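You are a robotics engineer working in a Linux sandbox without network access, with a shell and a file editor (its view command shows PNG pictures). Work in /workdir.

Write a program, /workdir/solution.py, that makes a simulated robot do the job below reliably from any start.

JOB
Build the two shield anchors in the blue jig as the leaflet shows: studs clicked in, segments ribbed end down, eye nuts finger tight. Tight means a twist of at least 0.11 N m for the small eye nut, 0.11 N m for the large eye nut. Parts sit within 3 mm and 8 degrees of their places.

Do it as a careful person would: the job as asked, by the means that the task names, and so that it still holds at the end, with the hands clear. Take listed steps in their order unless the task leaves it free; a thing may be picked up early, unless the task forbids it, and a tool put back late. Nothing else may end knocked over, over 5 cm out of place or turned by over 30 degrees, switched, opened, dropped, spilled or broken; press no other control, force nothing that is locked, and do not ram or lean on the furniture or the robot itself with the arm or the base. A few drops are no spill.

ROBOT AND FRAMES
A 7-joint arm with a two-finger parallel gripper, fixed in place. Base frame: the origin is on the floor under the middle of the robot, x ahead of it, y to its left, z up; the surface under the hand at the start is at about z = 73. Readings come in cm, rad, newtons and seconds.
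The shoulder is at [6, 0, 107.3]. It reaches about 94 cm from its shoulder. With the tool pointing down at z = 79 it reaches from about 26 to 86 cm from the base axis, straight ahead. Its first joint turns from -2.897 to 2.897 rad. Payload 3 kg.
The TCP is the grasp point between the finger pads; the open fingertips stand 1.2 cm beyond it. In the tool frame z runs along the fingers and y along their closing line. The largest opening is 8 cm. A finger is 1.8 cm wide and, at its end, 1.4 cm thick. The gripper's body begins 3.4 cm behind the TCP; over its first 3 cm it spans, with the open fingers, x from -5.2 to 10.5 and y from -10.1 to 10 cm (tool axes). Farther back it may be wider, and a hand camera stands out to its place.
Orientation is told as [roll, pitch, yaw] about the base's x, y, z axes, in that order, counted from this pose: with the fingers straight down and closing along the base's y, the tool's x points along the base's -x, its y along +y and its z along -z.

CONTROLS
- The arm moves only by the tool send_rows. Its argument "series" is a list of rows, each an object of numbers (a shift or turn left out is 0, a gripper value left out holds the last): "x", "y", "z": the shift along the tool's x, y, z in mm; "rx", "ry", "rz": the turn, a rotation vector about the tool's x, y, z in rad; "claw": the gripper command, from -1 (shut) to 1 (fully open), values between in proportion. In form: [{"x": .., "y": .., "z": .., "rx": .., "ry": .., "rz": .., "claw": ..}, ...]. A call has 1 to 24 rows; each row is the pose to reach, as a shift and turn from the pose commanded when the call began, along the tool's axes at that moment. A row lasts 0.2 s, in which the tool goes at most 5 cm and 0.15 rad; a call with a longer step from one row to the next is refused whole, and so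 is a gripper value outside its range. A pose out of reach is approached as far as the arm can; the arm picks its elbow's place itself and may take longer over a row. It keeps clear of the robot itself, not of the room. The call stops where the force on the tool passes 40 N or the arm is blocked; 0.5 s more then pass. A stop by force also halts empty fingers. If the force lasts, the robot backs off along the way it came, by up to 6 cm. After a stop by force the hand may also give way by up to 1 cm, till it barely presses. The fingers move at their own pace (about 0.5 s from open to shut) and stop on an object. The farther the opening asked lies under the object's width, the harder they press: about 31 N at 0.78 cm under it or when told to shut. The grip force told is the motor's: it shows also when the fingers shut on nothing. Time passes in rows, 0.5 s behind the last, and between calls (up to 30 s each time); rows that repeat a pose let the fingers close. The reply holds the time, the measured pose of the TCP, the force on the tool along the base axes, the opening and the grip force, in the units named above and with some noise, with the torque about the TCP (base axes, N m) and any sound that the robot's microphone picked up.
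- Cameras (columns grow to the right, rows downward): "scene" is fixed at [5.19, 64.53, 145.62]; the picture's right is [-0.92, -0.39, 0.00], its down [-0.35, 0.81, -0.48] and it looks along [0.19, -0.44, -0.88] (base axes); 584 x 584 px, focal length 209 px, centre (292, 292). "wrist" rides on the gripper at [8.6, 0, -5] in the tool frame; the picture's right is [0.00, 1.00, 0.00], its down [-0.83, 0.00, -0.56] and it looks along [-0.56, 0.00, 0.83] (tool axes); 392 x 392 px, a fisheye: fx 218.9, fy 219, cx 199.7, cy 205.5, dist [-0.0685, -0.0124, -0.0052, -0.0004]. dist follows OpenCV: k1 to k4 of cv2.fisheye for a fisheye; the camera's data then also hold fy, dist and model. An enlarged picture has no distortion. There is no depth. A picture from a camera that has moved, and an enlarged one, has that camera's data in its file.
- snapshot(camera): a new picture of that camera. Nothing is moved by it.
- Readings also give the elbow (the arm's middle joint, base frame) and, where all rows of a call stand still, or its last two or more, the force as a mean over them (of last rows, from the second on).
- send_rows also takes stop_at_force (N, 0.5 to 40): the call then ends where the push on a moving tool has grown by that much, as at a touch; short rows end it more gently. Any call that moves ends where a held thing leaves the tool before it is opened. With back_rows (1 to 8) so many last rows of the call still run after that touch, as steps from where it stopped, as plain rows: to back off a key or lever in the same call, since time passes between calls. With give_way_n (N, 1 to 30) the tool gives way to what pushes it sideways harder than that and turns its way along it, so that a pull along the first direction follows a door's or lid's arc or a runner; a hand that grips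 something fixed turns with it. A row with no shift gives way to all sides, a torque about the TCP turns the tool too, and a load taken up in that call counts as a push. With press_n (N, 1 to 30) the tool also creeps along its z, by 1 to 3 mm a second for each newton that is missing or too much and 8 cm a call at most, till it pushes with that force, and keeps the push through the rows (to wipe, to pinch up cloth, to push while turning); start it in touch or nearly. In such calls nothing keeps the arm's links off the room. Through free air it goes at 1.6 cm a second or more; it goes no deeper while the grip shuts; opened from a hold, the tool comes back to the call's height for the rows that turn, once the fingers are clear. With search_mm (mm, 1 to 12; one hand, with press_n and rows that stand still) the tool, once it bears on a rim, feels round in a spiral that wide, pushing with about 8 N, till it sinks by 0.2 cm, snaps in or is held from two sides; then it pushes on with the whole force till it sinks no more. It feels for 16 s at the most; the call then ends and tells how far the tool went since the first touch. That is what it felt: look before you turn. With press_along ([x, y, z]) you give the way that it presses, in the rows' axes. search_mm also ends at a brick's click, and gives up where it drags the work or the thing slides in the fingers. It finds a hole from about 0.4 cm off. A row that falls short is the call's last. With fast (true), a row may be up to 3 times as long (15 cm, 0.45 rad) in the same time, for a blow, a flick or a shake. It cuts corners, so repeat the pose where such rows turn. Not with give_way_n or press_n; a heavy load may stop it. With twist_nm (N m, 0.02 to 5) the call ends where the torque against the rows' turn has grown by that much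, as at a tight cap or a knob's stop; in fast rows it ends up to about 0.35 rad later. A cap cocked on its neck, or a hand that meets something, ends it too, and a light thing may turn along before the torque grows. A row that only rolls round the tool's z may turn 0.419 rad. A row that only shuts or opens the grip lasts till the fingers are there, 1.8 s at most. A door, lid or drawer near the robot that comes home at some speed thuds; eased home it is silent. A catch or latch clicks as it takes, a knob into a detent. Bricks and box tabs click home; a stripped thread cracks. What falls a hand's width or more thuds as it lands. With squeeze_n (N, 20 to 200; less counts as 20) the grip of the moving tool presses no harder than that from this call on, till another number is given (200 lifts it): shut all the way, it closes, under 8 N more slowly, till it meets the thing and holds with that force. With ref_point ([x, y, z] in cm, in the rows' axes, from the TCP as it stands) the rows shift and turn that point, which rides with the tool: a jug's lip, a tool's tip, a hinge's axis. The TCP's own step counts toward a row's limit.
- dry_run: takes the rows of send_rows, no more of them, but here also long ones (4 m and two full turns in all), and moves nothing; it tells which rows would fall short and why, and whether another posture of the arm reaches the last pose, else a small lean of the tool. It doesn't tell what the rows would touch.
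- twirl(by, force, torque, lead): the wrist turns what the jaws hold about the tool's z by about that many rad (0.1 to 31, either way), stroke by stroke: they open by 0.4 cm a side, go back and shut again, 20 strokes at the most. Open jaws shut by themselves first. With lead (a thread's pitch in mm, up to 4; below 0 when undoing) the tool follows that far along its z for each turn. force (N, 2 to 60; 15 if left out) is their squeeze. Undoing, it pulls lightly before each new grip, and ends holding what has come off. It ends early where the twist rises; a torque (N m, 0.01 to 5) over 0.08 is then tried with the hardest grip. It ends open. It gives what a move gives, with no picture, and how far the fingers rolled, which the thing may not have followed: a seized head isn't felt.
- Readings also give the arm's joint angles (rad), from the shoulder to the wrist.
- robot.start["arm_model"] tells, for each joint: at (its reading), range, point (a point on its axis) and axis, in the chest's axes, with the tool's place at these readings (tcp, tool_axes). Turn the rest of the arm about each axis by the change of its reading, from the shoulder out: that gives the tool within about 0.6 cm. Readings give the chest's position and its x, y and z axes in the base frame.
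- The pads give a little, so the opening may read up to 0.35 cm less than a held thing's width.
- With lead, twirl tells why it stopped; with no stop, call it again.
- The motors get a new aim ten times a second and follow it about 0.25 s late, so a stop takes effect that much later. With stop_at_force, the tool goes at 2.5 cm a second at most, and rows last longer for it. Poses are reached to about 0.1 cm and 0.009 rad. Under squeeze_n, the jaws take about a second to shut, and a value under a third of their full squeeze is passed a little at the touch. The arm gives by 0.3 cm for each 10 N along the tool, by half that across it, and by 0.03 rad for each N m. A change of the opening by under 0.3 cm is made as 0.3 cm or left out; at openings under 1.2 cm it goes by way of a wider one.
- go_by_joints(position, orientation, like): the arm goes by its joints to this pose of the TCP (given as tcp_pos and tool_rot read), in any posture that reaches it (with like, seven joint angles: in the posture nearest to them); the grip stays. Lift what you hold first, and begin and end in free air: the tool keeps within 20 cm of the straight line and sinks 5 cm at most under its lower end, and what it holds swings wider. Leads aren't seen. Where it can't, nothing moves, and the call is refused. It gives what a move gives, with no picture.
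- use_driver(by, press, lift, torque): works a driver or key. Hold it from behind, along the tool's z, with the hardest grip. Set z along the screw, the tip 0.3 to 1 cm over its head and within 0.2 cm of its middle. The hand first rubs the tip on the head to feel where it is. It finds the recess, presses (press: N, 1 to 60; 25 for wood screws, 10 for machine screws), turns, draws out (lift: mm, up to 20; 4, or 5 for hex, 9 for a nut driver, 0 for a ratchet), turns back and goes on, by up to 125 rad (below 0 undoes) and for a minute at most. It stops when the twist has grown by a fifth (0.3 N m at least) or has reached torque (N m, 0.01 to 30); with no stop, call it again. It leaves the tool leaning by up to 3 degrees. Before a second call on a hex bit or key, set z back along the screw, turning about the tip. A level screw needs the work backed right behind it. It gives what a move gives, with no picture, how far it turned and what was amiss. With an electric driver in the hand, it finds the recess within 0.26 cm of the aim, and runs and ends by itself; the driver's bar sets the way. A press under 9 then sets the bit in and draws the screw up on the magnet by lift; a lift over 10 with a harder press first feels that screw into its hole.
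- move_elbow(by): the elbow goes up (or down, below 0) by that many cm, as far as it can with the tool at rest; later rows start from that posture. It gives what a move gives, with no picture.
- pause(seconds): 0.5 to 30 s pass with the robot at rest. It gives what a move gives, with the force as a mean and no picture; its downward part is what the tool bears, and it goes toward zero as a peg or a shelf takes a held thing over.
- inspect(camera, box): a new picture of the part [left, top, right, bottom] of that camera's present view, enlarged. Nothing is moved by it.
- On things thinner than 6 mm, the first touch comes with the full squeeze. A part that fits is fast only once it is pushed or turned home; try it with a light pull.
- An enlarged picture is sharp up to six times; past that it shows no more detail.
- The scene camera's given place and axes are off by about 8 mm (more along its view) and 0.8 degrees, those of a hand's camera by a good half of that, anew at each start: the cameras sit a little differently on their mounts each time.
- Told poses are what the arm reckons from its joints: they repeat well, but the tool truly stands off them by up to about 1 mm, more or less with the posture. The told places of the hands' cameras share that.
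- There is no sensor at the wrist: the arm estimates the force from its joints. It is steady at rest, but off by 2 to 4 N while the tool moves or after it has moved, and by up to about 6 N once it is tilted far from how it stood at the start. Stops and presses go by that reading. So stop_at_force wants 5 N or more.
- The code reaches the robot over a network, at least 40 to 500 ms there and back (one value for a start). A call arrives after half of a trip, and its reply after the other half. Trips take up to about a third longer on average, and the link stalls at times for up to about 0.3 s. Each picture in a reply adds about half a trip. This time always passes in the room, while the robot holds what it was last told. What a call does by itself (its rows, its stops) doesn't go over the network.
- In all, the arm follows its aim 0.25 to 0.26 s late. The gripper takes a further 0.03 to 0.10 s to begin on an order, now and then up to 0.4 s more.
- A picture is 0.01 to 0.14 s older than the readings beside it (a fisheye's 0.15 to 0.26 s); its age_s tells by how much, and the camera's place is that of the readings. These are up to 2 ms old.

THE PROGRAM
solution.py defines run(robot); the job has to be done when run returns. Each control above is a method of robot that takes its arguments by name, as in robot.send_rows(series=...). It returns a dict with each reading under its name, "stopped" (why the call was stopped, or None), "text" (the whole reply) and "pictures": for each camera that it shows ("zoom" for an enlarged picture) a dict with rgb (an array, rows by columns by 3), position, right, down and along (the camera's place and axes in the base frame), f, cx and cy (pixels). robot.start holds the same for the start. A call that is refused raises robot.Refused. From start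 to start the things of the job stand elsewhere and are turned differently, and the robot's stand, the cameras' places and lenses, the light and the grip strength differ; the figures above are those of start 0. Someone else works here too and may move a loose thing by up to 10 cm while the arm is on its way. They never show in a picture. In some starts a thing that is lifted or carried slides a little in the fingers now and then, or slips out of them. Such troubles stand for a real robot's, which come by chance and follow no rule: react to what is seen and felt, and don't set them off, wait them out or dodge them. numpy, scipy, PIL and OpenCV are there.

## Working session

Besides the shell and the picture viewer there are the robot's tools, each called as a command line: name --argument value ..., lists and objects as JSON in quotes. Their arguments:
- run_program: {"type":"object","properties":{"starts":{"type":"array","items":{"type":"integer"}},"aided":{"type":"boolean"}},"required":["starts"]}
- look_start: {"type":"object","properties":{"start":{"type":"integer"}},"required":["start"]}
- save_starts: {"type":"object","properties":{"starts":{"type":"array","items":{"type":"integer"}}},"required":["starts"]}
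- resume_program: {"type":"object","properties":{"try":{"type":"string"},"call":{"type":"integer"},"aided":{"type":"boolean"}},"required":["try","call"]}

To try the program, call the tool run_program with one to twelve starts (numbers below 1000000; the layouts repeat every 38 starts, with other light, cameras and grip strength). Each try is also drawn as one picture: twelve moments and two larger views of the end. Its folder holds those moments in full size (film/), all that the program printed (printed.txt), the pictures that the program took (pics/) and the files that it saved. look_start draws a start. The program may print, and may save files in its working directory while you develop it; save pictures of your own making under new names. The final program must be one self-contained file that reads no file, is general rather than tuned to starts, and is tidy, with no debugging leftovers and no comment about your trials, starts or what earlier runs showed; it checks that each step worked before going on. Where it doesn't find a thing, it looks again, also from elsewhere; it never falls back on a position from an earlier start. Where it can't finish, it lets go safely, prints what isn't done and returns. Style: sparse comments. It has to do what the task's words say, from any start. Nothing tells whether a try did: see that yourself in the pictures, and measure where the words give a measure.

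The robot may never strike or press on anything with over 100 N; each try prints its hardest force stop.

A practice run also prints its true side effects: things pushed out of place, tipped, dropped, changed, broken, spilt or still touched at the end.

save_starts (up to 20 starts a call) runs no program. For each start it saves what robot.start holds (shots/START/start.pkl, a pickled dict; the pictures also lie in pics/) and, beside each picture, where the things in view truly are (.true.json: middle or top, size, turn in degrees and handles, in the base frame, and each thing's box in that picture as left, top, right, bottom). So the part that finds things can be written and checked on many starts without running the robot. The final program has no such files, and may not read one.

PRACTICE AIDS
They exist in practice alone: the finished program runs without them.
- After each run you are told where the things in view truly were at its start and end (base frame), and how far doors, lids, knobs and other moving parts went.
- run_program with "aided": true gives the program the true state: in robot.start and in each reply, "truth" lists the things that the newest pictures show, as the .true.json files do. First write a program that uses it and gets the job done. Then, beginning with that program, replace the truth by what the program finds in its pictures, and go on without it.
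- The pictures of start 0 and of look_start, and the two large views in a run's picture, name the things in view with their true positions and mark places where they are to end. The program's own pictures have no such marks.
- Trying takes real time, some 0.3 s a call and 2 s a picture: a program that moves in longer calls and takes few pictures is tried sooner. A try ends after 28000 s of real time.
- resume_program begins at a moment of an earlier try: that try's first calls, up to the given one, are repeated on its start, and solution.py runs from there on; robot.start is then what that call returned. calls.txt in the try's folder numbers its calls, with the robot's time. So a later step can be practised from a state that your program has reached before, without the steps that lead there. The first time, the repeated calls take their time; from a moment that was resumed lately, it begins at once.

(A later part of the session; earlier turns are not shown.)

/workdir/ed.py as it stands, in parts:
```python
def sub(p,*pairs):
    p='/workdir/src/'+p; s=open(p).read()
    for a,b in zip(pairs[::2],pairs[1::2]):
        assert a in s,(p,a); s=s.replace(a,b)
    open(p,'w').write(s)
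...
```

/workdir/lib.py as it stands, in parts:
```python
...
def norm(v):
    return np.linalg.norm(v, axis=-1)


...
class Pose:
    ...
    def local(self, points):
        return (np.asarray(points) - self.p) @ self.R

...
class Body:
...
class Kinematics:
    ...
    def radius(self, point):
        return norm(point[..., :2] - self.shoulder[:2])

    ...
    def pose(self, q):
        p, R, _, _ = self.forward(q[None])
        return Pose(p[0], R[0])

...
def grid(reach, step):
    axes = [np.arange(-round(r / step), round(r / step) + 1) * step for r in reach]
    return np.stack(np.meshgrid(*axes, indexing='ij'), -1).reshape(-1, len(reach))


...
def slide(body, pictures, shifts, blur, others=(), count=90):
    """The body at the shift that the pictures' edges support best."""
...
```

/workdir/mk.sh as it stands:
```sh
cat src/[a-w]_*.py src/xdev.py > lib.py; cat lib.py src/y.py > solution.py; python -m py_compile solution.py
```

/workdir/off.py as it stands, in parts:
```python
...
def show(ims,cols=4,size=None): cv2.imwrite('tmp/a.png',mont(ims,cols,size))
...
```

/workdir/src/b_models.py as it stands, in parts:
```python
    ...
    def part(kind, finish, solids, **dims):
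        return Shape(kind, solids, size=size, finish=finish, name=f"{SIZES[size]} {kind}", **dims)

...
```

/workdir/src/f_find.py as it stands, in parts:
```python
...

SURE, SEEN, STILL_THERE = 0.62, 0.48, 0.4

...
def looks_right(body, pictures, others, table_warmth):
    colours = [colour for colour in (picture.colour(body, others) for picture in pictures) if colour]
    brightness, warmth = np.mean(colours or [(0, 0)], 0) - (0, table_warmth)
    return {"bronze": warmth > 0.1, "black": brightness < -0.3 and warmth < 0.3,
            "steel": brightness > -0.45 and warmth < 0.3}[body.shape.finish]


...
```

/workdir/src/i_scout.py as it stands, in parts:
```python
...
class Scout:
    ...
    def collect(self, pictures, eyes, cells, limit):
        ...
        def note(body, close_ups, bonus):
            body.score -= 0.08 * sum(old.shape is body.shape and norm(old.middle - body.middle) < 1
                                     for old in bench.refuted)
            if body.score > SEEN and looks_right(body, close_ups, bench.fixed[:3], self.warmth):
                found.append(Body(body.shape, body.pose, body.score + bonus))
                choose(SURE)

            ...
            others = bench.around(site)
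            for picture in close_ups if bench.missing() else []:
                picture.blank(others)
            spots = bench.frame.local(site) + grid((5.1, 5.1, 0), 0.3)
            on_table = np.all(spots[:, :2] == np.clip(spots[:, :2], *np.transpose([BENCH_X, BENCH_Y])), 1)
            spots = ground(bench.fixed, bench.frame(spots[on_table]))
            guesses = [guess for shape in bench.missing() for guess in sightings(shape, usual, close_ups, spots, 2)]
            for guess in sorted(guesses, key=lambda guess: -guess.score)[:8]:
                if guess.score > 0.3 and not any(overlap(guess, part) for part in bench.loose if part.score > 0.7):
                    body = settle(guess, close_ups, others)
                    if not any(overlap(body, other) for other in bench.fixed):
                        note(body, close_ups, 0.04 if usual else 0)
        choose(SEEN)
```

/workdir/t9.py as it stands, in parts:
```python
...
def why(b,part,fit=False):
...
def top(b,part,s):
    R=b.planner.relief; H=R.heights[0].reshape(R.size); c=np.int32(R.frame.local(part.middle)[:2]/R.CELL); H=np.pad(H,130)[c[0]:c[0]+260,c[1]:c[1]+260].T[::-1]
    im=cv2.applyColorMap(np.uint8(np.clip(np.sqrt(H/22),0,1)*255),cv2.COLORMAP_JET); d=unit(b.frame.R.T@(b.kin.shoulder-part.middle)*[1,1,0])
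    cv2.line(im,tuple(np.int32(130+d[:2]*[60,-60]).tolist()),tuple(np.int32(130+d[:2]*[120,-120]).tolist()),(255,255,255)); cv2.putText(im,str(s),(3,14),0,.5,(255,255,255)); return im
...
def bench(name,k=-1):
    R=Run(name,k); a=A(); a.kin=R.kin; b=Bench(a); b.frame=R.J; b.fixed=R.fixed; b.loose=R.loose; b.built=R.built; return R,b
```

```bash
cd /workdir && cat src/j_job.py; cat src/y.py
```

```text
# ---------------------------------------------------------------- handling parts

class Handler:
    """Picks loose parts up, carries them and lets them go."""

    def __init__(self, bench):
        self.bench, self.arm = bench, bench.arm
        self.failed = []

    def doubt(self, part, why):
        """Strikes the part off the known ones, so that it is looked for anew."""
        self.bench.loose.remove(part)
        self.bench.refuted.append(part)
        return Lost(f"the {part.shape.name} {why}", part.middle)

    def review(self, part, pictures):
        """Looks at a loose part once more and notes its pose."""
        bench = self.bench
        pictures.append(self.arm.look(part.middle, part.shape.reach + 0.7))
        others, spread = bench.around(part.middle, part), rest_spread(part)
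        seen = search([part], pictures[-1:], grid((0.6, 0.6, 0), 0.12), spread, others)
        if seen.score < STILL_THERE:
            raise self.doubt(part, "has moved")
        if len(pictures) < 3:
            rivals = [search([rival], pictures[-1:], grid((0.36, 0.36, 0), 0.12), spread, others)
                      for rival in lookalikes(seen)]
            seen = max([seen, *rivals], key=lambda body: body.score + 0.05 * (body is seen))
        both = fit(seen, pictures, spread, others)
        bench.loose.remove(part)
        bench.loose.append(levelled(both if both.score > seen.score - 0.12 else seen, bench.fixed))
        return bench.loose[-1]

    def pick(self, plan):
        """False if the part proves to lie otherwise than the plan took it to."""
        arm, bench, part = self.arm, self.bench, plan.part
        grasp, goal, pictures = part.pose.inv() @ plan.station.pose, plan.station.pose, []
        self.failed.append(plan.grasp)
        bench.travel(plan.station.hover, plan.station.q)
        arm.grip(8)
        for stage in range(3):
            if stage == 1:
                arm.move(goal.shifted(max(4, part.points[:, 2].max() + 2.2 - goal.p[2]) * EZ), 10)
            elif stage == 2:
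                arm.grip(plan.opening)
                if arm.move(goal.shifted(2 * EZ), stop_at_force=10):
                    arm.trim()
                    arm.move(goal.shifted(-0.25 * plan.low * EZ), stop_at_force=7)
            part = self.review(part, pictures)
            goal = part.pose @ grasp
            goal.p[2] = max(goal.p[2], plan.floor)
            if not near(goal, plan.station.pose, 0.6, 0.2):
                return False
        if arm.tool.p[2] > goal.p[2] + 0.4:
            return False
        if not near(goal, arm.tool, 0.2, 0.07) and not plan.low:
            arm.trim()
            arm.move(goal, stop_at_force=7)
        arm.grip(0, squeeze_n=plan.squeeze)
        if abs(arm.opening - plan.grasp.width + 0.05) > 0.4:
            arm.grip(plan.opening)
            raise self.doubt(part, "wasn't gripped")
        bench.loose.remove(part)
        bench.held = centred(Body(part.shape, arm.tool.inv() @ part.pose), plan.grasp.pose.p)
        arm.move(arm.aim.shifted(3 * EZ), 4)
        bench.rise()
        self.check_held()
        return True

    def check_held(self):
        """Measures how the held part sits in the fingers."""
        arm, bench = self.arm, self.bench
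        bench.check_hold()
        shape = bench.held.shape
        picture = arm.look(arm.tool(bench.held.middle), shape.reach + 0.6)
        tool = picture.fingers.pose
        guess = Body(shape, tool @ bench.held.pose)
        others = bench.around(guess.middle)
        steady = fit(guess, [picture], (0.05, 0.05, 0.03, 0.012, 0.015, 0.02), others, 0.2, tool.R)
        swung = [guess.turned(a * DEG * tool.R[:, 1], tool(0.5 * EZ)) for a in range(-32, 33, 4)]
        slid = search(swung, [picture], grid((1.2, 0, 1.2), 0.12) @ tool.R.T, (0.3, 0.05, 0.3, 0.02, 0.1, 0.03),
                      others, tool.R)
        seen = slid if slid.score > steady.score + 0.04 + 0.08 * min(norm(slid.middle - guess.middle), 1) else steady
        if seen.score > STILL_THERE:
            bench.held = Body(shape, tool.inv() @ seen.pose, seen.score)

    def carry(self, targets):
        """Carries the held part to above one of the target poses, and returns that one."""
        bench = self.bench
        for _ in range(3):
            station = bench.planner.put(bench.held, targets)
            if station:
                bench.travel(station.hover, station.q)
                self.check_held()
                if near(self.tool_for(targets[station.index]), station.pose, 1.0, 0.15):
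                    return targets[station.index]
        raise Lost(f"the {bench.held.shape.name} has turned in the fingers", self.arm.tool.p)

    def tool_for(self, target, height=0.0):
        return target.shifted(height * EZ) @ self.bench.held.pose.inv()

    def height_over(self, target):
        self.bench.check_hold()
        return self.arm.tool(self.bench.held.pose.p)[2] - target.p[2]

    def bring(self, target, height):
        """Brings the held part down through free air to exactly that height over the target."""
        self.arm.move(self.tool_for(target, height + 1.4), 8)
        self.check_held()
        self.arm.trim()
        self.arm.move(self.tool_for(target, height), 4)

    def lower(self, target, height=-0.3, force=8):
        """Lowers the held part until it bears on something, and tells its height over the target."""
        self.bench.check_hold()
        self.arm.trim()
        self.arm.move(self.tool_for(target, height), stop_at_force=force)
        return self.height_over(target)

    def press(self, target, force, **options):
        arm = self.arm
        arm.rows([arm.aim] * 5, press_n=force, press_along=(-arm.aim.R[2]).tolist(), **options)
        return self.height_over(target)

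    def let_go(self):
        """Opens the fingers, draws them clear, and returns the part as it was left."""
        arm, bench = self.arm, self.bench
        part, bench.held = Body(bench.held.shape, arm.tool @ bench.held.pose), None
        arm.grip(arm.opening + (0.7 if part.shape.kind == "segment" else 1.6))
        arm.move(arm.aim @ BACK_OFF, 6)
        bench.rise()
        return part

    def parkings(self, shape):
        spots = list(self.bench.planner.free_spots(3))
        return [[pose.shifted(spot) for spot in spots for pose in poses] for poses in lay_downs(shape)]

    def park(self):
        """Puts the held part down at a free place."""
        for targets in self.parkings(self.bench.held.shape):
            if self.bench.planner.put(self.bench.held, targets):
                return self.set_down(targets)
        raise Stuck(f"there is no place for the {self.bench.held.shape.name}")

    def set_down(self, targets):
        target = self.carry(targets)
        self.bring(target, 0.8)
        self.lower(target, force=6)
        part = self.let_go()
        self.bench.loose.append(Body(part.shape, target))


# ---------------------------------------------------------------- building the anchors

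class Builder(Handler):
    TRIES = 12
    SNUG, TIGHT = 0.3, 0.45
    WRIST_END = 1.2

    def __init__(self, bench):
        super().__init__(bench)
        self.scout = Scout(bench)
        self.tight = []

    def build(self):
        self.scout.find_jig()
        self.scout.complete()
        for kind in PARTS[0]:
            self.make_room()
            for parts in PARTS:
                for _ in range(3 if kind == "segment" else 1):
                    self.mount(parts[kind])
                if kind == "eye nut":
                    self.tighten(self.bench.built[-1])

    def top_of(self, size, kind):
        shape = PARTS[size][kind]
        return seats(self.bench.frame, shape)[0].p[2] + shape.height

    def free_seats(self, shape):
        taken = [body.middle for body in self.bench.built if body.shape is shape]
        return [seat for seat in seats(self.bench.frame, shape)
                if all(norm(seat(shape.middle) - middle) > 1 for middle in taken)]

    def targets(self, shape):
        """The poses at which the hand leaves a part."""
        free = self.free_seats(shape)
        z = {"band": self.top_of(shape.size, "segment") - 1.6,
             "eye nut": self.top_of(shape.size, "stud") - 0.7}.get(shape.kind, free[0].p[2])
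        return [Pose((*seat.p[:2], z), seat.R) for seat in free]

    def make_room(self):
        """Moves aside the parts that the anchors would come to hem in."""
        bench = self.bench
        anchors = [Body(parts[kind], seats(bench.frame, parts[kind])[0])
                   for parts in PARTS for kind in ("stud", "washer")]
        nuts = [Body(PARTS[0]["eye nut"], seat) for seat in seats(bench.frame, PARTS[0]["eye nut"])[:12:2]]

        def hemmed(part):
            later = anchors + nuts * (part.shape is PARTS[1]["eye nut"])
            plan = Planner(bench.kin, bench.frame, [*bench.fixed, *later, part]).plan(part)
            return not plan or plan.cost > 4

        for _ in range(self.TRIES):
            close = [part for part in bench.loose if norm(part.middle - bench.frame.p) < 20]
            try:
                if not self.shift([part for part in close if part.shape.kind != "stud" and hemmed(part)]):
                    return
            except Lost as loss:
                self.recover(loss)

    def shift(self, parts, or_neighbours=True):
        """Tries to move one of the parts, or else one that is in the way, to a free place."""
        bench = self.bench
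        for part in filter(bench.planner.plan, parts):
            for targets in self.parkings(part.shape):
                plan = bench.planner.plan(part, targets, False, self.failed)
                if plan:
                    if self.pick(plan):
                        self.set_down(targets)
                        self.failed.pop()
                    return True
        for part in parts * or_neighbours:
            if Planner(bench.kin, bench.frame, [*bench.fixed, *bench.built, part]).plan(part):
                others = [other for other in bench.loose if 0 < norm(other.middle - part.middle) < 14]
                others.sort(key=lambda other: norm(other.middle - part.middle) - 2 * other.middle[2])
                if self.shift([other for other in others if other.shape.kind != "stud"], False):
                    return True
        return False

    def mount(self, shape):
        bench = self.bench
        self.failed.clear()
        for _ in range(self.TRIES):
            if not any(part.shape is shape for part in bench.loose):
                self.scout.complete()
            parts = [part for part in bench.loose if part.shape is shape]
            if not parts:
                raise Stuck(f"a {shape.name} wasn't found")
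            plans = [bench.planner.plan(part, self.targets(shape), True, self.failed) for part in parts]
            plan = min(filter(None, plans), key=lambda plan: (plan.part.pose.z[2] > 0.7, plan.cost), default=None)
            try:
                if not plan and not self.shift(parts):
                    raise self.doubt(parts[0], "can't be gripped where it lies")
                if plan and self.pick(plan):
                    target = self.carry(self.targets(shape))
                    self.insert(shape, target)
                    if self.confirm(self.let_go()):
                        return
                    raise Lost(f"the {shape.name} isn't in its place", target.p)
            except Lost as loss:
                self.recover(loss)
        raise Stuck(f"the {shape.name} couldn't be fitted")

    def recover(self, loss):
        arm, bench = self.arm, self.bench
        message, place = loss.args
        print(message)
        if bench.held and arm.opening > EMPTY:
            try:
                return self.park()
            except Lost as error:
                if arm.opening > EMPTY:
                    raise Stuck(message) from error
                place = arm.tool.p
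        bench.held = None
        bench.rise()
        arm.grip(8)
        self.scout.search_near(place)

    def insert(self, shape, target):
        arm = self.arm
        cup, tip = self.bench.frame.p[2] + CUP_TOP - target.p[2], self.top_of(shape.size, "stud") - target.p[2]
        if shape.kind == "stud":
            self.bring(target, cup + 0.3)
            arm.sounds.clear()
            if self.lower(target) < 0.7 or self.press(target, 10, search_mm=5) < cup - 1:
                for force in (22, 30, 30):
                    if not arm.heard("snap"):
                        self.press(target, force)
            done = arm.heard("snap")
        elif shape.kind == "segment":
            self.bring(target.shifted(0.7 * target.R[:, 0]), cup + 1.2)
            arm.move(self.tool_for(target, cup + 0.4), 3)
            done = self.lower(target) < cup - 0.3 or self.press(target, 8, search_mm=3) < cup - 0.3
        elif shape.kind == "band":
            self.bring(target, tip + 0.2)
            self.lower(target, 1.9)
            done = self.press(target, 10, search_mm=5) < 0.6
        else:
            self.bring(target, tip + 0.3)
            done = self.lower(target) < 0.4 or self.press(target, 8, search_mm=4) < 0.4
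        if not done:
            raise Lost(f"the {shape.name} didn't go on", target.p)

    def observe(self, part):
        """A picture of a part in the jig, from its outer side if it is a segment."""
        arm = self.arm
        view = -part.pose.R[:, 0] if part.shape.kind == "segment" else heading(self.bench.kin.bearing(part.middle))
        yaw = np.arctan2(view[1], view[0])
        self.bench.go([arm.viewpoint(part.middle, 22, tool_axes(yaw + turn * DEG, lean * DEG))
                       for lean in (8, -5) for turn in (0, -25, 25, -50, 50)])
        arm.grip(8)
        return arm.look(part.middle, part.shape.reach + 2)

    def confirm(self, part):
        """Checks by eye that the part sits in its place."""
        bench, shape = self.bench, part.shape
        seat = min(self.free_seats(shape), key=lambda seat: norm(rotvec(seat.R @ part.pose.R.T)))
        home = Body(shape, seat.shifted(0.9 * EZ * (shape.kind == "eye nut")))
        turns = np.arange(0, 180, 8) if shape.kind == "eye nut" else [0]
        seen = search([home.turned(a * DEG * EZ) for a in turns], [self.observe(home)], grid((0.2, 0.2, 1.5), 0.1),
                      (0.06, 0.06, 0.3, 0.04, 0.04, 0.1), bench.around(home.middle))
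        placed = seen.score > STILL_THERE and norm(seen.middle - home.middle) < 0.55
        if placed:
            bench.built.append(seen)
        return placed

    def roll(self, angle, feed=0.0, step=0.4, **options):
        count = int(abs(angle) / step) + 1
        parts = np.arange(1, count + 1) / count
        return self.arm.rows([self.arm.aim @ Pose(part * feed * EZ, rot(part * angle * EZ)) for part in parts], **options)

    def see_nut(self, nut):
        picture = self.arm.look(nut.middle, nut.shape.reach + 0.5)
        guesses = [nut.turned(a * DEG * EZ) for a in range(0, 180, 6)]
        seen = search(guesses, [picture], grid((0.1, 0.1, 0.8), 0.1), (0.04, 0.04, 0.3, 0.01, 0.01, 0.2))
        if seen.score < STILL_THERE:
            raise Stuck(f"the {nut.shape.name} isn't on its stud")
        yaw = np.arctan2(seen.pose.R[1, 0], seen.pose.R[0, 0])
        return Body(nut.shape, Pose((*nut.pose.p[:2], seen.pose.p[2]), rot(yaw * EZ)), seen.score)

    def tighten(self, nut):
        """Screws the nut down half a turn at a time, until it has withstood the twist twice running."""
        arm, bench, shape = self.arm, self.bench, nut.shape
        seat = seats(bench.frame, shape)[0]
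        nut = Body(shape, Pose((*seat.p[:2], nut.pose.p[2]), seat.R))
        grasp = Pose(6.1 * shape.unit * EZ, TOOL_DOWN)
        start = Pose(nut.pose(grasp.p), tool_axes(bench.kin.bearing(seat.p)))
        bench.go([start.shifted(5 * EZ)])
        arm.move(start.shifted(1.2 * EZ), 6, opening=8)
        arm.trim()
        arm.move(start, 4)
        stops = 0
        for _ in range(24):
            nut = self.see_nut(nut)
            lag = rotvec(arm.tool.R.T @ (nut.pose @ grasp).R)[2]
            stroke = (self.WRIST_END - arm.q[6] - lag - 1) % np.pi + 1
            self.roll(self.WRIST_END - stroke - arm.q[6])
            arm.grip(0, squeeze_n=200 if stops else 20)
            width = arm.opening
            if abs(width - 1.6 * shape.unit) > 0.4:
                stops = 0
            elif stops:
                self.roll(0.7, step=0.08, twist_nm=self.TIGHT)
                stops = 2 * ("torque" in (arm.reply["stopped"] or "") or arm.opening > width + 0.3)
            else:
                self.roll(stroke, shape.pitch * stroke / (2 * np.pi), twist_nm=self.SNUG)
                stops = int("torque" in (arm.reply["stopped"] or ""))
            arm.grip(8)
            if stops == 2:
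                break
        seated = self.see_nut(nut).pose.p[2] < seat.p[2] + 0.3
        arm.move(arm.aim.shifted(8 * EZ))
        if stops < 2 or not seated:
            raise Stuck(f"the {shape.name} couldn't be screwed home")
        self.tight.append(shape)

    def withdraw(self):
        """Puts down whatever is still held and raises the hand."""
        with contextlib.suppress(Lost, Stuck, self.arm.robot.Refused):
            if self.bench.held:
                self.park()
            self.bench.rise()
            self.scout.put_eye(self.bench.frame((0, -12, 42)))

    def undone(self):
        names = [shape.name for shape in self.bench.missing().elements()] + [part.shape.name for part in self.bench.loose]
        return [f"{name} not fitted" for name in names] + [f"{parts['eye nut'].name} not tight" for parts in PARTS
                                                           if parts["eye nut"] not in self.tight]


def run(robot):
    builder = Builder(Bench(Arm(robot)))
    try:
        builder.build()
    except (Stuck, robot.Refused) as error:
        print(f"Stopped: {error}.")
    builder.withdraw()
    print("Not done: " + "; ".join(builder.undone()) if builder.undone() else "Both anchors are built and tight.")
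def pack(bs): return [(b.shape.kind,getattr(b.shape,'size',BOARDS.index(b.shape) if b.shape in BOARDS else None),b.pose.p,b.pose.R,b.score) for b in bs]
def hook(cls,name):
    def deco(f):
        old=getattr(cls,name); setattr(cls,name,lambda *a,**k:f(old,*a,**k))
    return deco
def vs(b):
    T=[t for t in truth_bodies(DEBUG['truth'] or []) if t.shape is b.shape]
    if not T: return ''
    t=min(T,key=lambda t:norm(t.middle-b.middle)); return f"err{(b.middle-t.middle).round(2)} tilt {angle_between(b.pose.z,EZ)/DEG:.0f}/{angle_between(t.pose.z,EZ)/DEG:.0f}"
@hook(Arm,'look')
def _(old,self,c,r):
    p=old(self,c,r); DEBUG.setdefault('looks',[]).append(dict(n=DEBUG['n'],c=c,r=r,w=self.opening)); p.n=DEBUG['n']; DEBUG['pic']=p; return p
_lr=looks_right
def looks_right(body,pictures,others,w):
    ok=_lr(body,pictures,others,w); c=[c for c in (p.colour(body,others) for p in pictures) if c]; s=''
    if DEBUG['T']:
        tr=min(DEBUG['T'],key=lambda t:norm(t.middle-body.middle)); d=norm(tr.middle-body.middle); s=('TRUE' if tr.shape is body.shape and d<.4 else 'false '+tr.shape.name)+' %.2f'%d
    with open('cands.txt','a') as f: print([p.n for p in pictures],body.shape.name,'%.2f vote %.2f'%(body.score,getattr(body,'vote',0)),(np.mean(c,0)-[0,w]).round(2) if c else '',ok,s,body.middle.round(1),file=f)
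    return ok
_settle=settle
def settle(g,*a):
    b=_settle(g,*a); b.vote=g.score; DEBUG['settles']=DEBUG.get('settles',0)+1; return b
_search=search
def search(*a,**k):
    DEBUG['found']=_search(*a,**k); return DEBUG['found']
@hook(Scout,'collect')
def _(old,self,*a):
    b=self.bench; m=b.missing(); old(self,*a); a=self.arm
    if len(m)>11: log('fixed',[(x.shape.kind,b.frame.local(x.pose.p).round(1).tolist(),round(float(x.score),2)) for x in b.fixed[1:]])
    log('collect: missing',[k.name for k in b.missing()],'cpu',round(time.process_time()),'settles',DEBUG.get('settles'),'wrong',[(x.shape.name,round(float(x.score),2)) for x in b.loose if DEBUG['T'] and len(m)>11 and not any(t.shape is x.shape and norm(t.middle-x.middle)<.5 for t in DEBUG['T'])],[(x.shape.name,round(float(x.score),2),x.middle.round(1).tolist(),round(angle_between(x.pose.z,EZ)/DEG)) for x in b.loose if m[x.shape]] if len(m)<4 else '')
    pickle.dump(dict(truth=a.robot.start.get('truth'),fixed=pack(b.fixed),loose=pack(b.loose),built=pack(b.built),mount=(a.mount.p,a.mount.R),warmth=self.warmth,tm=(a.told_mount.p,a.told_mount.R),looks=DEBUG['looks']),open(f"survey_{DEBUG['n']:04d}.pkl",'wb'))
@hook(Handler,'review')
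def _(old,self,part,pictures):
    try: b=old(self,part,pictures); log('  review %.2f %.2f'%(DEBUG['found'].score,b.score),(b.middle-part.middle).round(2),vs(b)); dump('rev',pictures[-1],[b]); return b
    except Lost: log('  review LOST %.2f'%DEBUG['found'].score,vs(part)); dump('lost',pictures[-1],[DEBUG['found']]); raise
@hook(Handler,'pick')
def _(old,self,plan):
    log('pick',plan.part.shape.name,self.bench.frame.local(plan.part.middle).round(1),'cost %.1f open %.1f low %d lean %.0f'%(plan.cost,plan.opening,plan.low,angle_between(plan.station.pose.z,-EZ)/DEG)); r=old(self,plan)
    if not r: log('  REPLAN')
    return r
@hook(Handler,'check_held')
def _(old,self):
    h=self.bench.held; old(self); g=self.bench.held; b=Body(g.shape,DEBUG['pic'].fingers.pose@g.pose,g.score)
    log('  held w%.2f %.2f (wide %.2f)'%(self.arm.opening,g.score*(g is not h),DEBUG['found'].score),(g.middle-h.middle).round(2),(rotvec(g.pose.R@h.pose.R.T)/DEG).round(),vs(b)); dump('held',DEBUG['pic'],[b])
for nm in('lower','press'):
    @hook(Handler,nm)
    def _(old,self,*a,**k):
        h=old(self,*a,**k); log('  '+old.__name__,'%.2f'%h,self.arm.force.round(),(self.arm.reply['stopped'] or '')[:50],self.arm.sounds[-1:]); return h
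@hook(Builder,'confirm')
def _(old,self,part):
    r=old(self,part); b=DEBUG['found']; log('  confirm',r,'%.2f'%b.score,self.bench.frame.local(b.pose.p).round(2),vs(b)); dump('conf',DEBUG['pic'],[b],self.bench.around(b.middle)); return r
@hook(Builder,'see_nut')
def _(old,self,nut):
    try: return old(self,nut)
    finally: b=DEBUG['found']; log('  nut %.2f'%b.score,self.bench.frame.local(b.pose.p).round(2),vs(b)); dump('nut',DEBUG['pic'],[b])
@hook(Builder,'roll')
def _(old,self,*a,**k):
    q=self.arm.q[6]; r=old(self,*a,**k)
    if 'twist_nm' in k: log('  roll %.2f of %.2f'%(self.arm.q[6]-q,a[0]),'w',self.arm.opening,'M',self.arm.reply['moment'][2],self.arm.force.round(),(self.arm.reply['stopped'] or '')[:50])
    return r
@hook(Builder,'recover')
def _(old,self,loss): log('RECOVER',loss.args[0]); return old(self,loss)
@hook(Handler,'set_down')
def _(old,self,t): log('  SETDOWN'); return old(self,t)
@hook(Builder,'mount')
def _(old,self,shape):
    b=self.bench; a=self.arm
    pickle.dump(dict(truth=DEBUG['truth'],fixed=pack(b.fixed),loose=pack(b.loose),built=pack(b.built),mount=(a.mount.p,a.mount.R),warmth=self.scout.warmth,tm=(a.told_mount.p,a.told_mount.R),looks=DEBUG.get('looks',[])),open(f"survey_{DEBUG['n']:04d}m.pkl",'wb'))
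    return old(self,shape)
_run=run
def run(robot):
    import resource
    t0=time.time(); robot=Dev(robot); DEBUG['T']=truth_bodies(robot.start.get('truth') or []); _run(robot)
    print('real',round(time.time()-t0),'cpu',round(time.process_time()),'MB',resource.getrusage(0).ru_maxrss//1024)
```

```bash
cd /workdir && cat src/xdev.py src/zres.py ed.py off.py t9.py t11.py t6.py sumlog.py; ls runs | tail -30; df -h . | tail -1; du -sh runs
```

```text
# ---- development harness
import pickle,time,os,sys
np.set_printoptions(precision=3,suppress=True,linewidth=200)
DEBUG={'n':0,'truth':None,'k':0}
def log(*a):
    with open('log.txt','a') as f: print(f"[{DEBUG['n']}]",*a,file=f)
class Dev:
    def __init__(s,robot):
        s.r=robot; s.start=robot.start; s.Refused=robot.Refused; DEBUG['truth']=robot.start.get('truth')
    def __getattr__(s,name):
        def f(**a):
            DEBUG['n']+=1
            r=getattr(s.r,name)(**a)
            if r.get('truth'): DEBUG['truth']=r['truth']
            if name not in('inspect','snapshot'):
                with open('texts.txt','a') as o:
                    b={k:v for k,v in a.items() if k!='series'}
                    if 'series' in a: b['rows']=len(a['series']); b['last']={k:round(v,3) for k,v in a['series'][-1].items()}
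                    print('#',DEBUG['n'],name,b,'\n'+r['text'],file=o)
            return r
        return f
def draw(p,bodies,edges=False,others=(),z=1,text=''):
    im=cv2.resize(p.rgb[...,::-1].copy(),None,fx=z,fy=z,interpolation=cv2.INTER_CUBIC)
    if edges: im[p.gaps.min(0)==0]=(255,0,0)
    for b in bodies:
        P,T=p.outline(b,[o for o in others if o is not b])
        for u in np.round((p.pixels(P[p.shows(P)])+.5)*z-.5).astype(int): im[u[1],u[0]]=(0,255,0)
    im=im[::-1,::-1].copy(); cv2.putText(im,text,(3,14),0,.45,(0,255,255),1); return im
def dump(tag,p,bodies,others=()):
    os.makedirs('d',exist_ok=True); DEBUG['k']+=1
    cv2.imwrite(f"d/{DEBUG['n']:04d}_{DEBUG['k']:03d}_{tag}.png",draw(p,bodies,others=others,text=f"{DEBUG['n']} {tag} "+' '.join('%.2f'%b.score for b in bodies[:3])))
KINDS={'shield segment':'segment','spring band':'band','shield ferrule':'ferrule','shield washer':'washer','cone stud':'stud','eye nut':'eye nut'}
def truth_bodies(T):
    out=[]
    for t in T:
        sz,_,k=t['name'].partition(' ')
        if k not in KINDS: continue
        s=PARTS[SIZES.index(sz)][KINDS[k]]
        R=rot(t['yaw']*DEG*EZ)@rot(t['tilt']*DEG*EX)
        if s.kind=='segment': R=R@rot(np.pi/2*EZ)
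        out.append(Body(s,Pose(np.array(t['centre'])-R@s.middle,R)))
    return out
def brief(r):
    skip=('t:','tcp_pos','tool_rot','wrist_force','moment','gripper_width','grip_force','joint','elbow','chest')
    return f"p{np.array(r['tcp_pos'])} F{np.round(r['wrist_force'],1)} M{np.round(r['moment'],2)} w{r['gripper_width']} g{r['grip_force']} | "+' / '.join(l for l in r['text'].split('\n') if l and not l.startswith(skip))
def restore(robot,name,k=-1):
    import glob
    d=pickle.load(open(sorted(glob.glob(f'/workdir/runs/{name}/survey*.pkl'))[k],'rb'))
    now=robot.start; robot=Dev(robot); robot.start=pickle.load(open(f"/workdir/shots/{int(name.split('start')[1])}/start.pkl",'rb'))
    a=Arm(robot); a.read(now); a.aim=a.tool; a.mount=Pose(*d['mount']); a.told_mount=Pose(*d['tm']); a.looks=100
    S=lambda k,z:{'jig':JIG,'leaflet':LEAFLET,'chest':CHEST}.get(k) or (BOARDS[z] if k=='board' else PARTS[z][k])
    un=lambda L:[Body(S(k,z),Pose(p,R),s) for k,z,p,R,s in L]
    b=Bench(a); b.fixed=un(d['fixed']); b.loose=un(d['loose']); b.built=un(d['built']); b.frame=b.fixed[0].pose
    B=Builder(b); B.scout.boards=b.fixed[1:3]; B.scout.warmth=d.get('warmth',0); DEBUG['T']=[]
    return B,b,a
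def sub(p,*pairs):
    p='/workdir/src/'+p; s=open(p).read()
    for a,b in zip(pairs[::2],pairs[1::2]):
        assert a in s,(p,a); s=s.replace(a,b)
    open(p,'w').write(s)
def block(p,start,end,new):
    p='/workdir/src/'+p; s=open(p).read(); a=s.index(start); b=s.index(end,a+len(start)) if end else len(s)
    open(p,'w').write(s[:a]+new+s[b:])
from lib import *
import json,glob
from mont import mont
def pic(run,n,mount):
    f=glob.glob(f'runs/{run}/pics/{n:03d}_zoom.json')[0]; d=json.load(open(f)); d['rgb']=cv2.imread(f[:-4]+'png')[...,::-1].copy(); return Picture(d,mount)
def show(ims,cols=4,size=None): cv2.imwrite('tmp/a.png',mont(ims,cols,size))
from ds import load
def old(s):
    d=load(s); m,J,M=[Pose(*x) for x in pickle.load(open('tmp/cal2.pkl','rb'))[s]]; P={}
    for v in d['views']:
        p=Picture(v,m); p.fingers=Body(Hand(v['w']),p.told@M.inv()); P.setdefault(v['tag'],[]).append(p)
    return P,J,truth_bodies(d['truth'])
def plane(p,F,xr,yr,ppc,tick=5):
    X,Y=np.meshgrid(np.arange(xr[0],xr[1],1/ppc),np.arange(yr[1],yr[0],-1/ppc)); im=p.sample(p.rgb[...,::-1].copy(),p.pixels(F(np.dstack([X,Y,0*X]))))
    for x in np.arange(np.ceil(xr[0]/tick)*tick,xr[1],tick): c=int((x-xr[0])*ppc); im[::6,c]=(0,255,0); cv2.putText(im,'%g'%x,(c,10),0,.35,(0,255,255))
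    for y in np.arange(np.floor(yr[1]/tick)*tick,yr[0],-tick): c=int((yr[1]-y)*ppc); im[c,::6]=(0,255,0); cv2.putText(im,'%g'%y,(0,c),0,.35,(0,255,255))
    return im
def unpack(L):
    S=lambda k,z:{'jig':JIG,'leaflet':LEAFLET,'chest':CHEST}.get(k) or (BOARDS[z] if k=='board' else PARTS[z][k])
    return [Body(S(k,z),Pose(p,R),s) for k,z,p,R,s in L]
class Run:
    def __init__(s,name,k=0):
        s.name=name; d=s.d=pickle.load(open(sorted(glob.glob(f'runs/{name}/survey*.pkl'))[k],'rb'))
        s.fixed=unpack(d['fixed']); s.loose=unpack(d['loose']); s.built=unpack(d.get('built',[])); s.J=s.fixed[0].pose; s.T=truth_bodies(d['truth'] or []); s.mount=Pose(*d['mount']); s.tm=Pose(*d['tm']); s.looks={l['n']:l for l in d['looks']}
        s.start=pickle.load(open(f"shots/{int(name.split('start')[1])%38}/start.pkl",'rb')); s.kin=Kinematics(s.start)
    def pic(s,n):
        p=pic(s.name,sorted(int(os.path.basename(f).split('_')[0]) for f in glob.glob(f'runs/{s.name}/pics/*zoom.json'))[list(s.looks).index(n)],s.mount); p.fingers=Body(Hand(s.looks[n]['w'] if n in s.looks else 8),p.told@s.tm.inv()); p.n=n; return p
    def tiles(s):
        ns=[n for n,l in s.looks.items() if l['r']==15]; return [s.pic(n) for n in ns if n<ns[0]+40]
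from t6 import *
def why(b,part,fit=False):
    P=b.planner; C=collections.Counter()
    for g in grasps(part.shape):
        for turn in spins(24 if part.shape.kind in ROUND else 1):
            pose=part.pose@turn@g.pose
            if not(pose.z[2]<.1 and abs(pose.R[2,1])<.6): continue
            d=min(P.relief.depths(pose(Hand(g.width+gap).points))[0].max()+.1 for gap in(2,1.2,.8))
            if d>g.slack: C['finger']+=1; continue
            pose=pose.shifted(max(d,0)*EZ)
            if not np.isfinite(P.palm_costs([pose])[0]): C['palm']+=1; continue
            q,s=b.kin.postures([pose])
            if not np.isfinite(s[0]): C['reach']+=1; continue
            if not P.links_clear(q)[0]: C['links']+=1; continue
            C['ok' if P.station([pose],Hand(8).points) else 'hover']+=1
    return dict(C)
def top(b,part,s):
    R=b.planner.relief; H=R.heights[0].reshape(R.size); c=np.int32(R.frame.local(part.middle)[:2]/R.CELL); H=np.pad(H,130)[c[0]:c[0]+260,c[1]:c[1]+260].T[::-1]
    im=cv2.applyColorMap(np.uint8(np.clip(np.sqrt(H/22),0,1)*255),cv2.COLORMAP_JET); d=unit(b.frame.R.T@(b.kin.shoulder-part.middle)*[1,1,0])
    cv2.line(im,tuple(np.int32(130+d[:2]*[60,-60]).tolist()),tuple(np.int32(130+d[:2]*[120,-120]).tolist()),(255,255,255)); cv2.putText(im,str(s),(3,14),0,.5,(255,255,255)); return im
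if __name__=='__main__':
  ims=[]
  for s in map(int,sys.argv[1:]):
    J,T,kin,fixed=world(s); a=A(); a.kin=kin; b=Bench(a); b.frame=J; b.fixed=fixed; b.loose=T; B=Dry(b); B.out=[]
    B.scout.find_jig=B.scout.complete=lambda:0; m=[x.name for x in b.missing()]
    for S in b.missing().elements(): b.loose.append(Body(S,lay_downs(S)[0][0].shifted(next(b.planner.free_spots(1)))))
    try: B.build()
    except Stuck as e:
        p=[x for x in b.loose if x.shape.name in str(e)][0]; print(s,m,p.shape.name,round(angle_between(p.pose.z,EZ)/DEG),why(b,p),flush=True); ims.append(top(b,p,s))
  show(ims,5)
def bench(name,k=-1):
    R=Run(name,k); a=A(); a.kin=R.kin; b=Bench(a); b.frame=R.J; b.fixed=R.fixed; b.loose=R.loose; b.built=R.built; return R,b
# replay the first collect of a run offline
from t9 import *
def replay(name):
    R,b=bench(name,0); b.loose=[]; sc=Scout(b); sc.boards=b.fixed[1:3]; tiles=R.tiles(); sc.warmth=np.median([np.median(t.tones[...,1:].sum(-1)) for t in tiles])
    def tour(eyes,sights):
        out=[]
        for c,r in sights:
            L=[l for l in R.looks.values() if l['r'] in(7,8)]; c0=min([l['c'] for l in L],key=lambda x:norm(x-c)); out.append([R.pic(l['n']) for l in L if norm(l['c']-c0)<.01])
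        return out
    sc.tour=tour; t=time.time(); sc.collect(tiles,None,floor_grid(b.frame,BENCH_X,BENCH_Y,.5),.7)
    E=[(x,min(norm(t.middle-x.middle) for t in R.T if t.shape is x.shape)) for x in b.loose if any(t.shape is x.shape for t in R.T)]
    print(name,round(time.time()-t),[s.name for s in b.missing()],[(x.shape.name,round(float(x.score),2),round(float(e),2)) for x,e in E if e>.25 or x.score<.62],flush=True); return R,b
if __name__=='__main__':
  for n in sys.argv[1:]:
    R,b=replay(n); B=Dry(b); B.out=[]; B.scout.find_jig=B.scout.complete=lambda:0; B.recover=lambda e:B.out.append('!!'+e.args[0])
    try: B.build()
    except Stuck as e: B.out.append(str(e))
    print('   ',*B.out)
from off import *
from survey import things
JJ=pickle.load(open('tmp/JJ.pkl','rb'))
def world(s):
    J=Pose(*JJ[s]); T=truth_bodies(things(s)); kin=Kinematics(pickle.load(open(f'shots/{s}/start.pkl','rb')))
    fixed=[Body(JIG,J),Body(LEAFLET,J@Pose((0,20,.7),rot(60*DEG*EX))),Body(CHEST,J@Pose((-46.6,1,21.9)))]
    for z in (0,1):
        g={k:[t for t in T if t.shape is PARTS[z][k]] for k in('stud','washer')}
        if g['stud'] and g['washer']:
            a,b=g['stud'][0].pose.p,g['washer'][0].pose.p; yaw=np.arctan2(*(a-b)[1::-1])-np.arctan2(8,.5); R=rot(yaw*EZ)
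            fixed.append(Body(BOARDS[z],Pose([*(b-R@[7,0,0])[:2],73],R)))
    return J,T,kin,fixed
class A: pass
class Dry(Builder):
    out=[]
    def pick(s,plan):
        b=s.bench; s.plan=plan; s.failed.append(plan.grasp); b.loose.remove(plan.part); b.held=centred(Body(plan.part.shape,plan.station.pose.inv()@plan.part.pose),plan.grasp.pose.p); return True
    def carry(s,targets):
        st=s.bench.planner.put(s.bench.held,targets)
        if not st: raise Stuck('noput')
        s.t=targets[st.index]; return s.t
    def tag(s):
        p=s.plan.part; return f"{'sL'[p.shape.size]}{p.shape.kind[:3]}{s.plan.cost:.1f}"
    def set_down(s,targets):
        s.carry(targets); s.out.append('RE:'+s.tag()); s.bench.loose.append(s.let_go())
    def insert(s,*a):
        if s.plan.cost>3.5: s.out.append(s.tag())
    def let_go(s): p=Body(s.bench.held.shape,s.t); s.bench.held=None; return p
    def confirm(s,p): s.bench.built.append(Body(p.shape,min(s.free_seats(p.shape),key=lambda x:norm(rotvec(x.R@p.pose.R.T))))); return True
    def tighten(s,n): pass
    def inspect(s,*a): pass
if __name__=='__main__':
  for s in map(int,sys.argv[1:]):
    J,T,kin,fixed=world(s); t=time.time(); a=A(); a.kin=kin; b=Bench(a); b.frame=J; b.fixed=fixed; b.loose=T; B=Dry(b); B.out=[]
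    B.scout.find_jig=B.scout.complete=lambda:0
    for S in b.missing().elements(): b.loose.append(Body(S,lay_downs(S)[0][0].shifted(next(b.planner.free_spots(1)))))
    try: B.build()
    except Stuck as e: B.out.append(f"!!{e} {[(J.local(x.middle).round()[:2].tolist(),round(kin.radius(x.middle))) for x in b.loose if x.shape.name in str(e)]} sh{J.local(kin.shoulder).round()[:2]}")
    print(s,round(time.time()-t),' '.join(B.out),flush=True)
import sys,re,glob
for r in sys.argv[1:]:
    print('==',r); out=''
    for l in open(f'runs/{r}/log.txt'):
        n,l=l.rstrip().split('] ',1); l=l.strip(); w=l.split()
        if w[0]=='pick': m=re.match(r'pick (\w)\w+ (\w{3}).*?\[(.*?)\] cost (\S+) open (\S+) low (\d) lean (\d+)',l); out+=f"\n{n[1:]} {m[1]}{m[2]} c{m[4]} l{m[7]}"
        elif w[0]=='review': out+=' r'+w[1].lstrip('0.')
        elif w[0]=='held': out+=' h'+w[2][2:]+('!' if re.search(r'\] \[.*?(\d\d|[4-9])\..*?\]',l.split('err')[0]) else '')
        elif w[0] in('lower','press'): out+=f' {w[0][0].upper()}{w[1]}'
        elif w[0]=='confirm': out+=f' C{w[1][0]}{w[2][2:]}'
        elif w[0]=='roll': out+=f' t{w[1]}'+('s' if 'stopped' in l else '')
        elif w[0] in('nut','fixed'): pass
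        elif w[0]=='collect:': out+=' <'+l[9:].split(' cpu')[0]+l.split('wrong')[1][:150]+'>'
        else: out+=' '+l[:80]
    print(out)
011_start1
012_start1
013_start1
014_start1
015_start1
016_start1
017_start1
018_start1
019_start1
020_start1
021_start0
021_start7
022_start4
022_start7
023_start16
023_start18
023_start4
023_start7
024_start16
025_start16
026_start16
027_start16
028_start16
029_start16
030_start0
030_start20
030_start22
030_start24
030_start25
030_start8
/dev/vda        252G  2.8G   79G   4% /
1.4G	runs
```

```bash
cd /workdir && cat t12.py; python - <<'E'
from ed import *
sub('i_scout.py',"""            body.score -= 0.08 * sum(old.shape is body.shape and norm(old.middle - body.middle) < 1
                                     for old in bench.refuted)
            if body.score > SEEN and looks_right(body, close_ups, bench.fixed[:3], self.warmth):
                found.append(Body(body.shape, body.pose, body.score + bonus))
""","""            support = slide(body, close_ups, grid((0.1, 0.1, 0), 0.1), 0.1, bench.fixed[:3]).score
            doubts = sum(old.shape is body.shape and norm(old.middle - body.middle) < 1 for old in bench.refuted)
            score = (body.score + support) / 2 - 0.08 * doubts
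            if score > SEEN and looks_right(body, close_ups, bench.fixed[:3], self.warmth):
                found.append(Body(body.shape, body.pose, score + bonus))
""","if part.score > 0.7)","if part.score > 0.75)")
sub('f_find.py',"0.62, 0.48, 0.4","0.68, 0.54, 0.4")
E
./mk.sh; time (python t11.py 030_start8 030_start22 030_start24 023_start18 & python t11.py 030_start0 030_start20 030_start25 023_start7; wait)
```

```text
import lib
from t11 import *
rows=[]; lr=lib.looks_right; cur={}
def looks(body,P,others,w):
    ok=lr(body,P,others,w)
    if ok:
        t=min(cur['T'],key=lambda t:norm(t.middle-body.middle)); d=norm(t.middle-body.middle)
        v=[slide(body,P,grid((.1,.1,0),.1),bl,others).score for bl in(.1,.2)]
        rows.append((cur['n'],body.shape.name,t.shape is body.shape and d<.45,d,body.score,*v,angle_between(body.pose.z,EZ)/DEG,cur['T'].index(t)))
    return ok
lib.looks_right=looks; lib.SEEN=.36; lib.SURE=.68
for n in sys.argv[2:]:
    cur['T']=Run(n).T; cur['n']=n; replay(n)
pickle.dump(rows,open(sys.argv[1],'wb'))
030_start0 11 [] []
030_start8 44 [] [('large eye nut', 0.81, 0.31), ('large band', 0.84, 0.37), ('small ferrule', 0.69, 0.28), ('small band', 0.68, 0.25)]
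    RE:sseg1.0 RE:seye2.6
030_start20 42 [] [('large band', 0.78, 0.32)]
    RE:Leye4.2
030_start22 24 [] [('small eye nut', 0.74, 0.25)]
    RE:sseg1.3 RE:seye3.8
030_start25 10 [] []
   
023_start7 18 [] []
   
    RE:sseg1.0 Lseg3.8 RE:Leye2.0
030_start24 41 [] []
    !!the large eye nut can't be gripped where it lies a large eye nut wasn't found
023_start18 17 [] []
    !!the small segment can't be gripped where it lies a small segment wasn't found
real	2m49.527s
user	5m8.296s
sys	0m0.715s
```

```bash
cd /workdir && cat > t13.py <<'E'
from t9 import *
ims=[]
for n,name in(('030_start24','large eye nut'),('023_start18','small segment')):
    R,b=bench(n,0); b.loose=R.T
    ps=[x for x in b.loose if x.shape.name==name]
    p=max(ps,key=lambda x:b.kin.radius(x.middle))
    b.loose=[x for x in b.loose if x is p or x.shape.kind not in('stud','segment')]
    print(n,b.frame.local(p.middle),b.kin.radius(p.middle),b.frame.local(b.kin.shoulder),b.frame.R.T@p.pose.R,why(b,p)); ims.append(top(b,p,n))
    print(b.frame.local(b.fixed[-1].pose.p),b.frame.local(b.fixed[-2].pose.p))
show(ims,2)
E
python t13.py; ls runs/030_start24 runs/030_start24/film runs/023_start18/film | head -60
```

```text
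030_start24 [42.306 14.409  1.652] 88.11470989568087 [-12.324 -54.855  34.169] [[-1.    -0.007 -0.016]
 [-0.017  0.273  0.962]
 [-0.002  0.962 -0.274]] {'reach': 65, 'palm': 65}
[-46.786   1.304  21.785] [-7.148 16.131  0.746]
023_start18 [-37.066  14.726   4.615] 86.75265013496706 [ -2.354 -64.873  34.052] [[ 0.105 -0.994 -0.001]
 [ 0.994  0.105 -0.004]
 [ 0.004 -0.001  1.   ]] {'palm': 77, 'reach': 15}
[-46.723   1.317  21.82 ] [ 5.401 20.544  0.819]
runs/023_start18/film:
00_0s.png
01_25s.png
02_44s.png
03_66s.png
04_92s.png
05_115s.png
06_135s.png
07_191s.png
08_238s.png
09_299s.png
10_353s.png
11_425s.png

runs/030_start24:
calls.txt
cands.txt
d
film
film.png
log.txt
pics
printed.txt
solution.py
survey_0142.pkl
survey_0142m.pkl
survey_0168m.pkl
survey_0194m.pkl
survey_0222m.pkl
survey_0249m.pkl
survey_0276m.pkl
survey_0304m.pkl
survey_0333m.pkl
survey_0360m.pkl
texts.txt

runs/030_start24/film:
00_0s.png
01_19s.png
02_39s.png
03_63s.png
04_109s.png
05_129s.png
06_152s.png
07_178s.png
08_212s.png
09_269s.png
10_315s.png
11_367s.png
```

View /workdir/tmp/a.png

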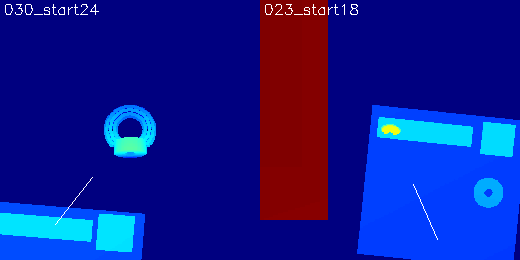

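look_start --start 18

```text
t: 0.0
tcp_pos: [40.33, 1.58, 105.49]
tool_rot: [0.0, 0.0, 0.0]
wrist_force: [0.0, 0.0, 0.0]
moment: [0.0, 0.0, 0.0]
gripper_width: 8.0
grip_force: 0.0
joint angles: [0.045, -0.632, 0.0, 2.71, 0.0, 1.063, 0.045]
elbow: [-5.98, -0.5, 137.7]
chest position: [-0.01, 0.01, 107.29]
chest axes: [[1.0, 0.0002, 0.0], [-0.0002, 1.0, 0.0], [0.0, 0.0, 1.0]]
pictures: runs/031_start18/pics/000_scene.png, runs/031_start18/pics/000_wrist.png
```

View /workdir/runs/031_start18/pics/000_scene.png

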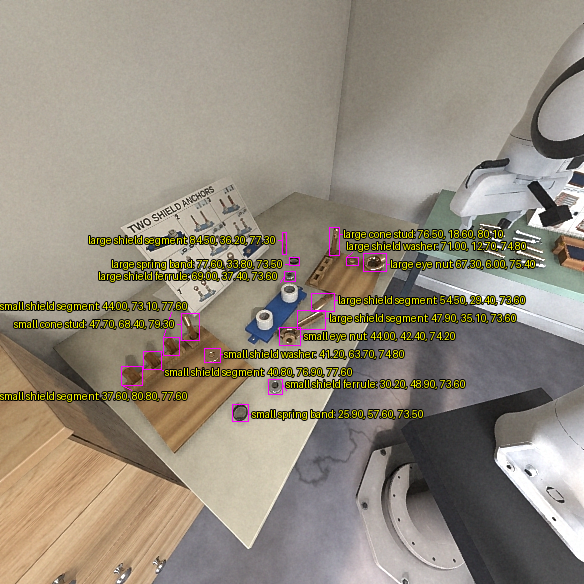

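```bash
cd /workdir && cat runs/0[23]*/texts.txt | grep -i -E "stopp|heard|left|slip" | sed -E 's/[0-9.-]+/N/g' | sort | uniq -c | sort -rn | head -30; grep -h -i -B12 -A12 "left the" runs/030_start0/texts.txt | head -60
```

```text
    156 stopped in row N: the force on the tool changed by as much as was asked; the commanded pose now lies on the row's line, as far along as the tool got
     22 heard: snap
     19 stopped in row N: the torque grew by the amount asked; the commanded pose is now the measured one
     13 stopped in row N: it sank and bears again, or is held from two sides; the commanded pose is now the measured one
      5 stopped in row N: the held thing left the tool; the commanded pose is now the measured one
      3 heard: thud
      2 stopped: the held thing left the tool; the commanded pose is now the measured one
      2 stopped in row N: the force on the tool passed its limit at N N (the readings are from after the stop); the commanded pose is now the measured one
      1 stopped: the force on the tool passed its limit at N N (the readings are from after the stop); the commanded pose is now the measured one
t: 561.9
tcp_pos: [51.04, 38.03, 77.31]
tool_rot: [0.002, -0.002, 2.089]
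wrist_force: [0.2, -2.2, -1.4]
moment: [0.52, 0.01, -0.18]
gripper_width: 0.0
grip_force: 23.9
joint angles: [0.723, 0.621, -0.019, 2.039, 0.03, 0.482, -1.408]
elbow: [24.92, 16.5, 128.19]
joints allow a turn about the tool's z of: [4.014, -2.793]
chest position: [-0.01, -0.01, 107.32]
chest axes: [[1.0, 0.0, 0.0], [0.0, 1.0, 0.0], [0.0, 0.0, 1.0]]
stopped in row 4: the held thing left the tool; the commanded pose is now the measured one
# 481 send_rows {'rows': 5, 'last': {'x': -0.271, 'y': 0.271, 'z': -135.455, 'rx': 0.0, 'ry': 0.0, 'rz': 0.0}} 
t: 563.6
tcp_pos: [50.98, 38.02, 90.81]
tool_rot: [0.002, -0.002, 2.089]
wrist_force: [-1.0, -1.8, -0.1]
moment: [0.39, -0.06, 0.13]
gripper_width: 0.0
grip_force: 24.8
joint angles: [0.707, 0.335, -0.005, 2.068, 0.007, 0.738, -1.393]
elbow: [19.9, 11.82, 134.42]
joints allow a turn about the tool's z of: [4.014, -2.793]
chest position: [-0.01, -0.01, 107.32]
--
t: 726.4
tcp_pos: [44.91, 33.05, 82.03]
tool_rot: [0.27, -0.142, 1.527]
wrist_force: [-2.5, -2.3, -1.2]
moment: [0.7, -0.1, -0.05]
gripper_width: 0.0
grip_force: 24.4
joint angles: [0.644, 0.391, 0.007, 2.248, 0.452, 0.677, -1.276]
elbow: [21.71, 11.89, 133.38]
joints allow a turn about the tool's z of: [3.665, -3.316]
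chest position: [-0.01, -0.01, 107.32]
chest axes: [[1.0, 0.0, -0.0001], [0.0, 1.0, -0.0001], [0.0001, 0.0001, 1.0]]
stopped in row 8: the held thing left the tool; the commanded pose is now the measured one
# 645 send_rows {'rows': 4, 'last': {'x': -12.974, 'y': 24.207, 'z': -87.466, 'rx': 0.0, 'ry': 0.0, 'rz': 0.0}} 
t: 727.9
tcp_pos: [44.84, 33.04, 91.19]
tool_rot: [0.269, -0.142, 1.529]
wrist_force: [-0.2, -0.3, -0.9]
moment: [0.25, 0.12, 0.24]
gripper_width: 0.0
grip_force: 24.4
joint angles: [0.641, 0.188, -0.007, 2.257, 0.37, 0.859, -1.18]
elbow: [17.31, 8.41, 136.81]
joints allow a turn about the tool's z of: [3.316, -2.443]
chest position: [-0.01, -0.01, 107.32]
```

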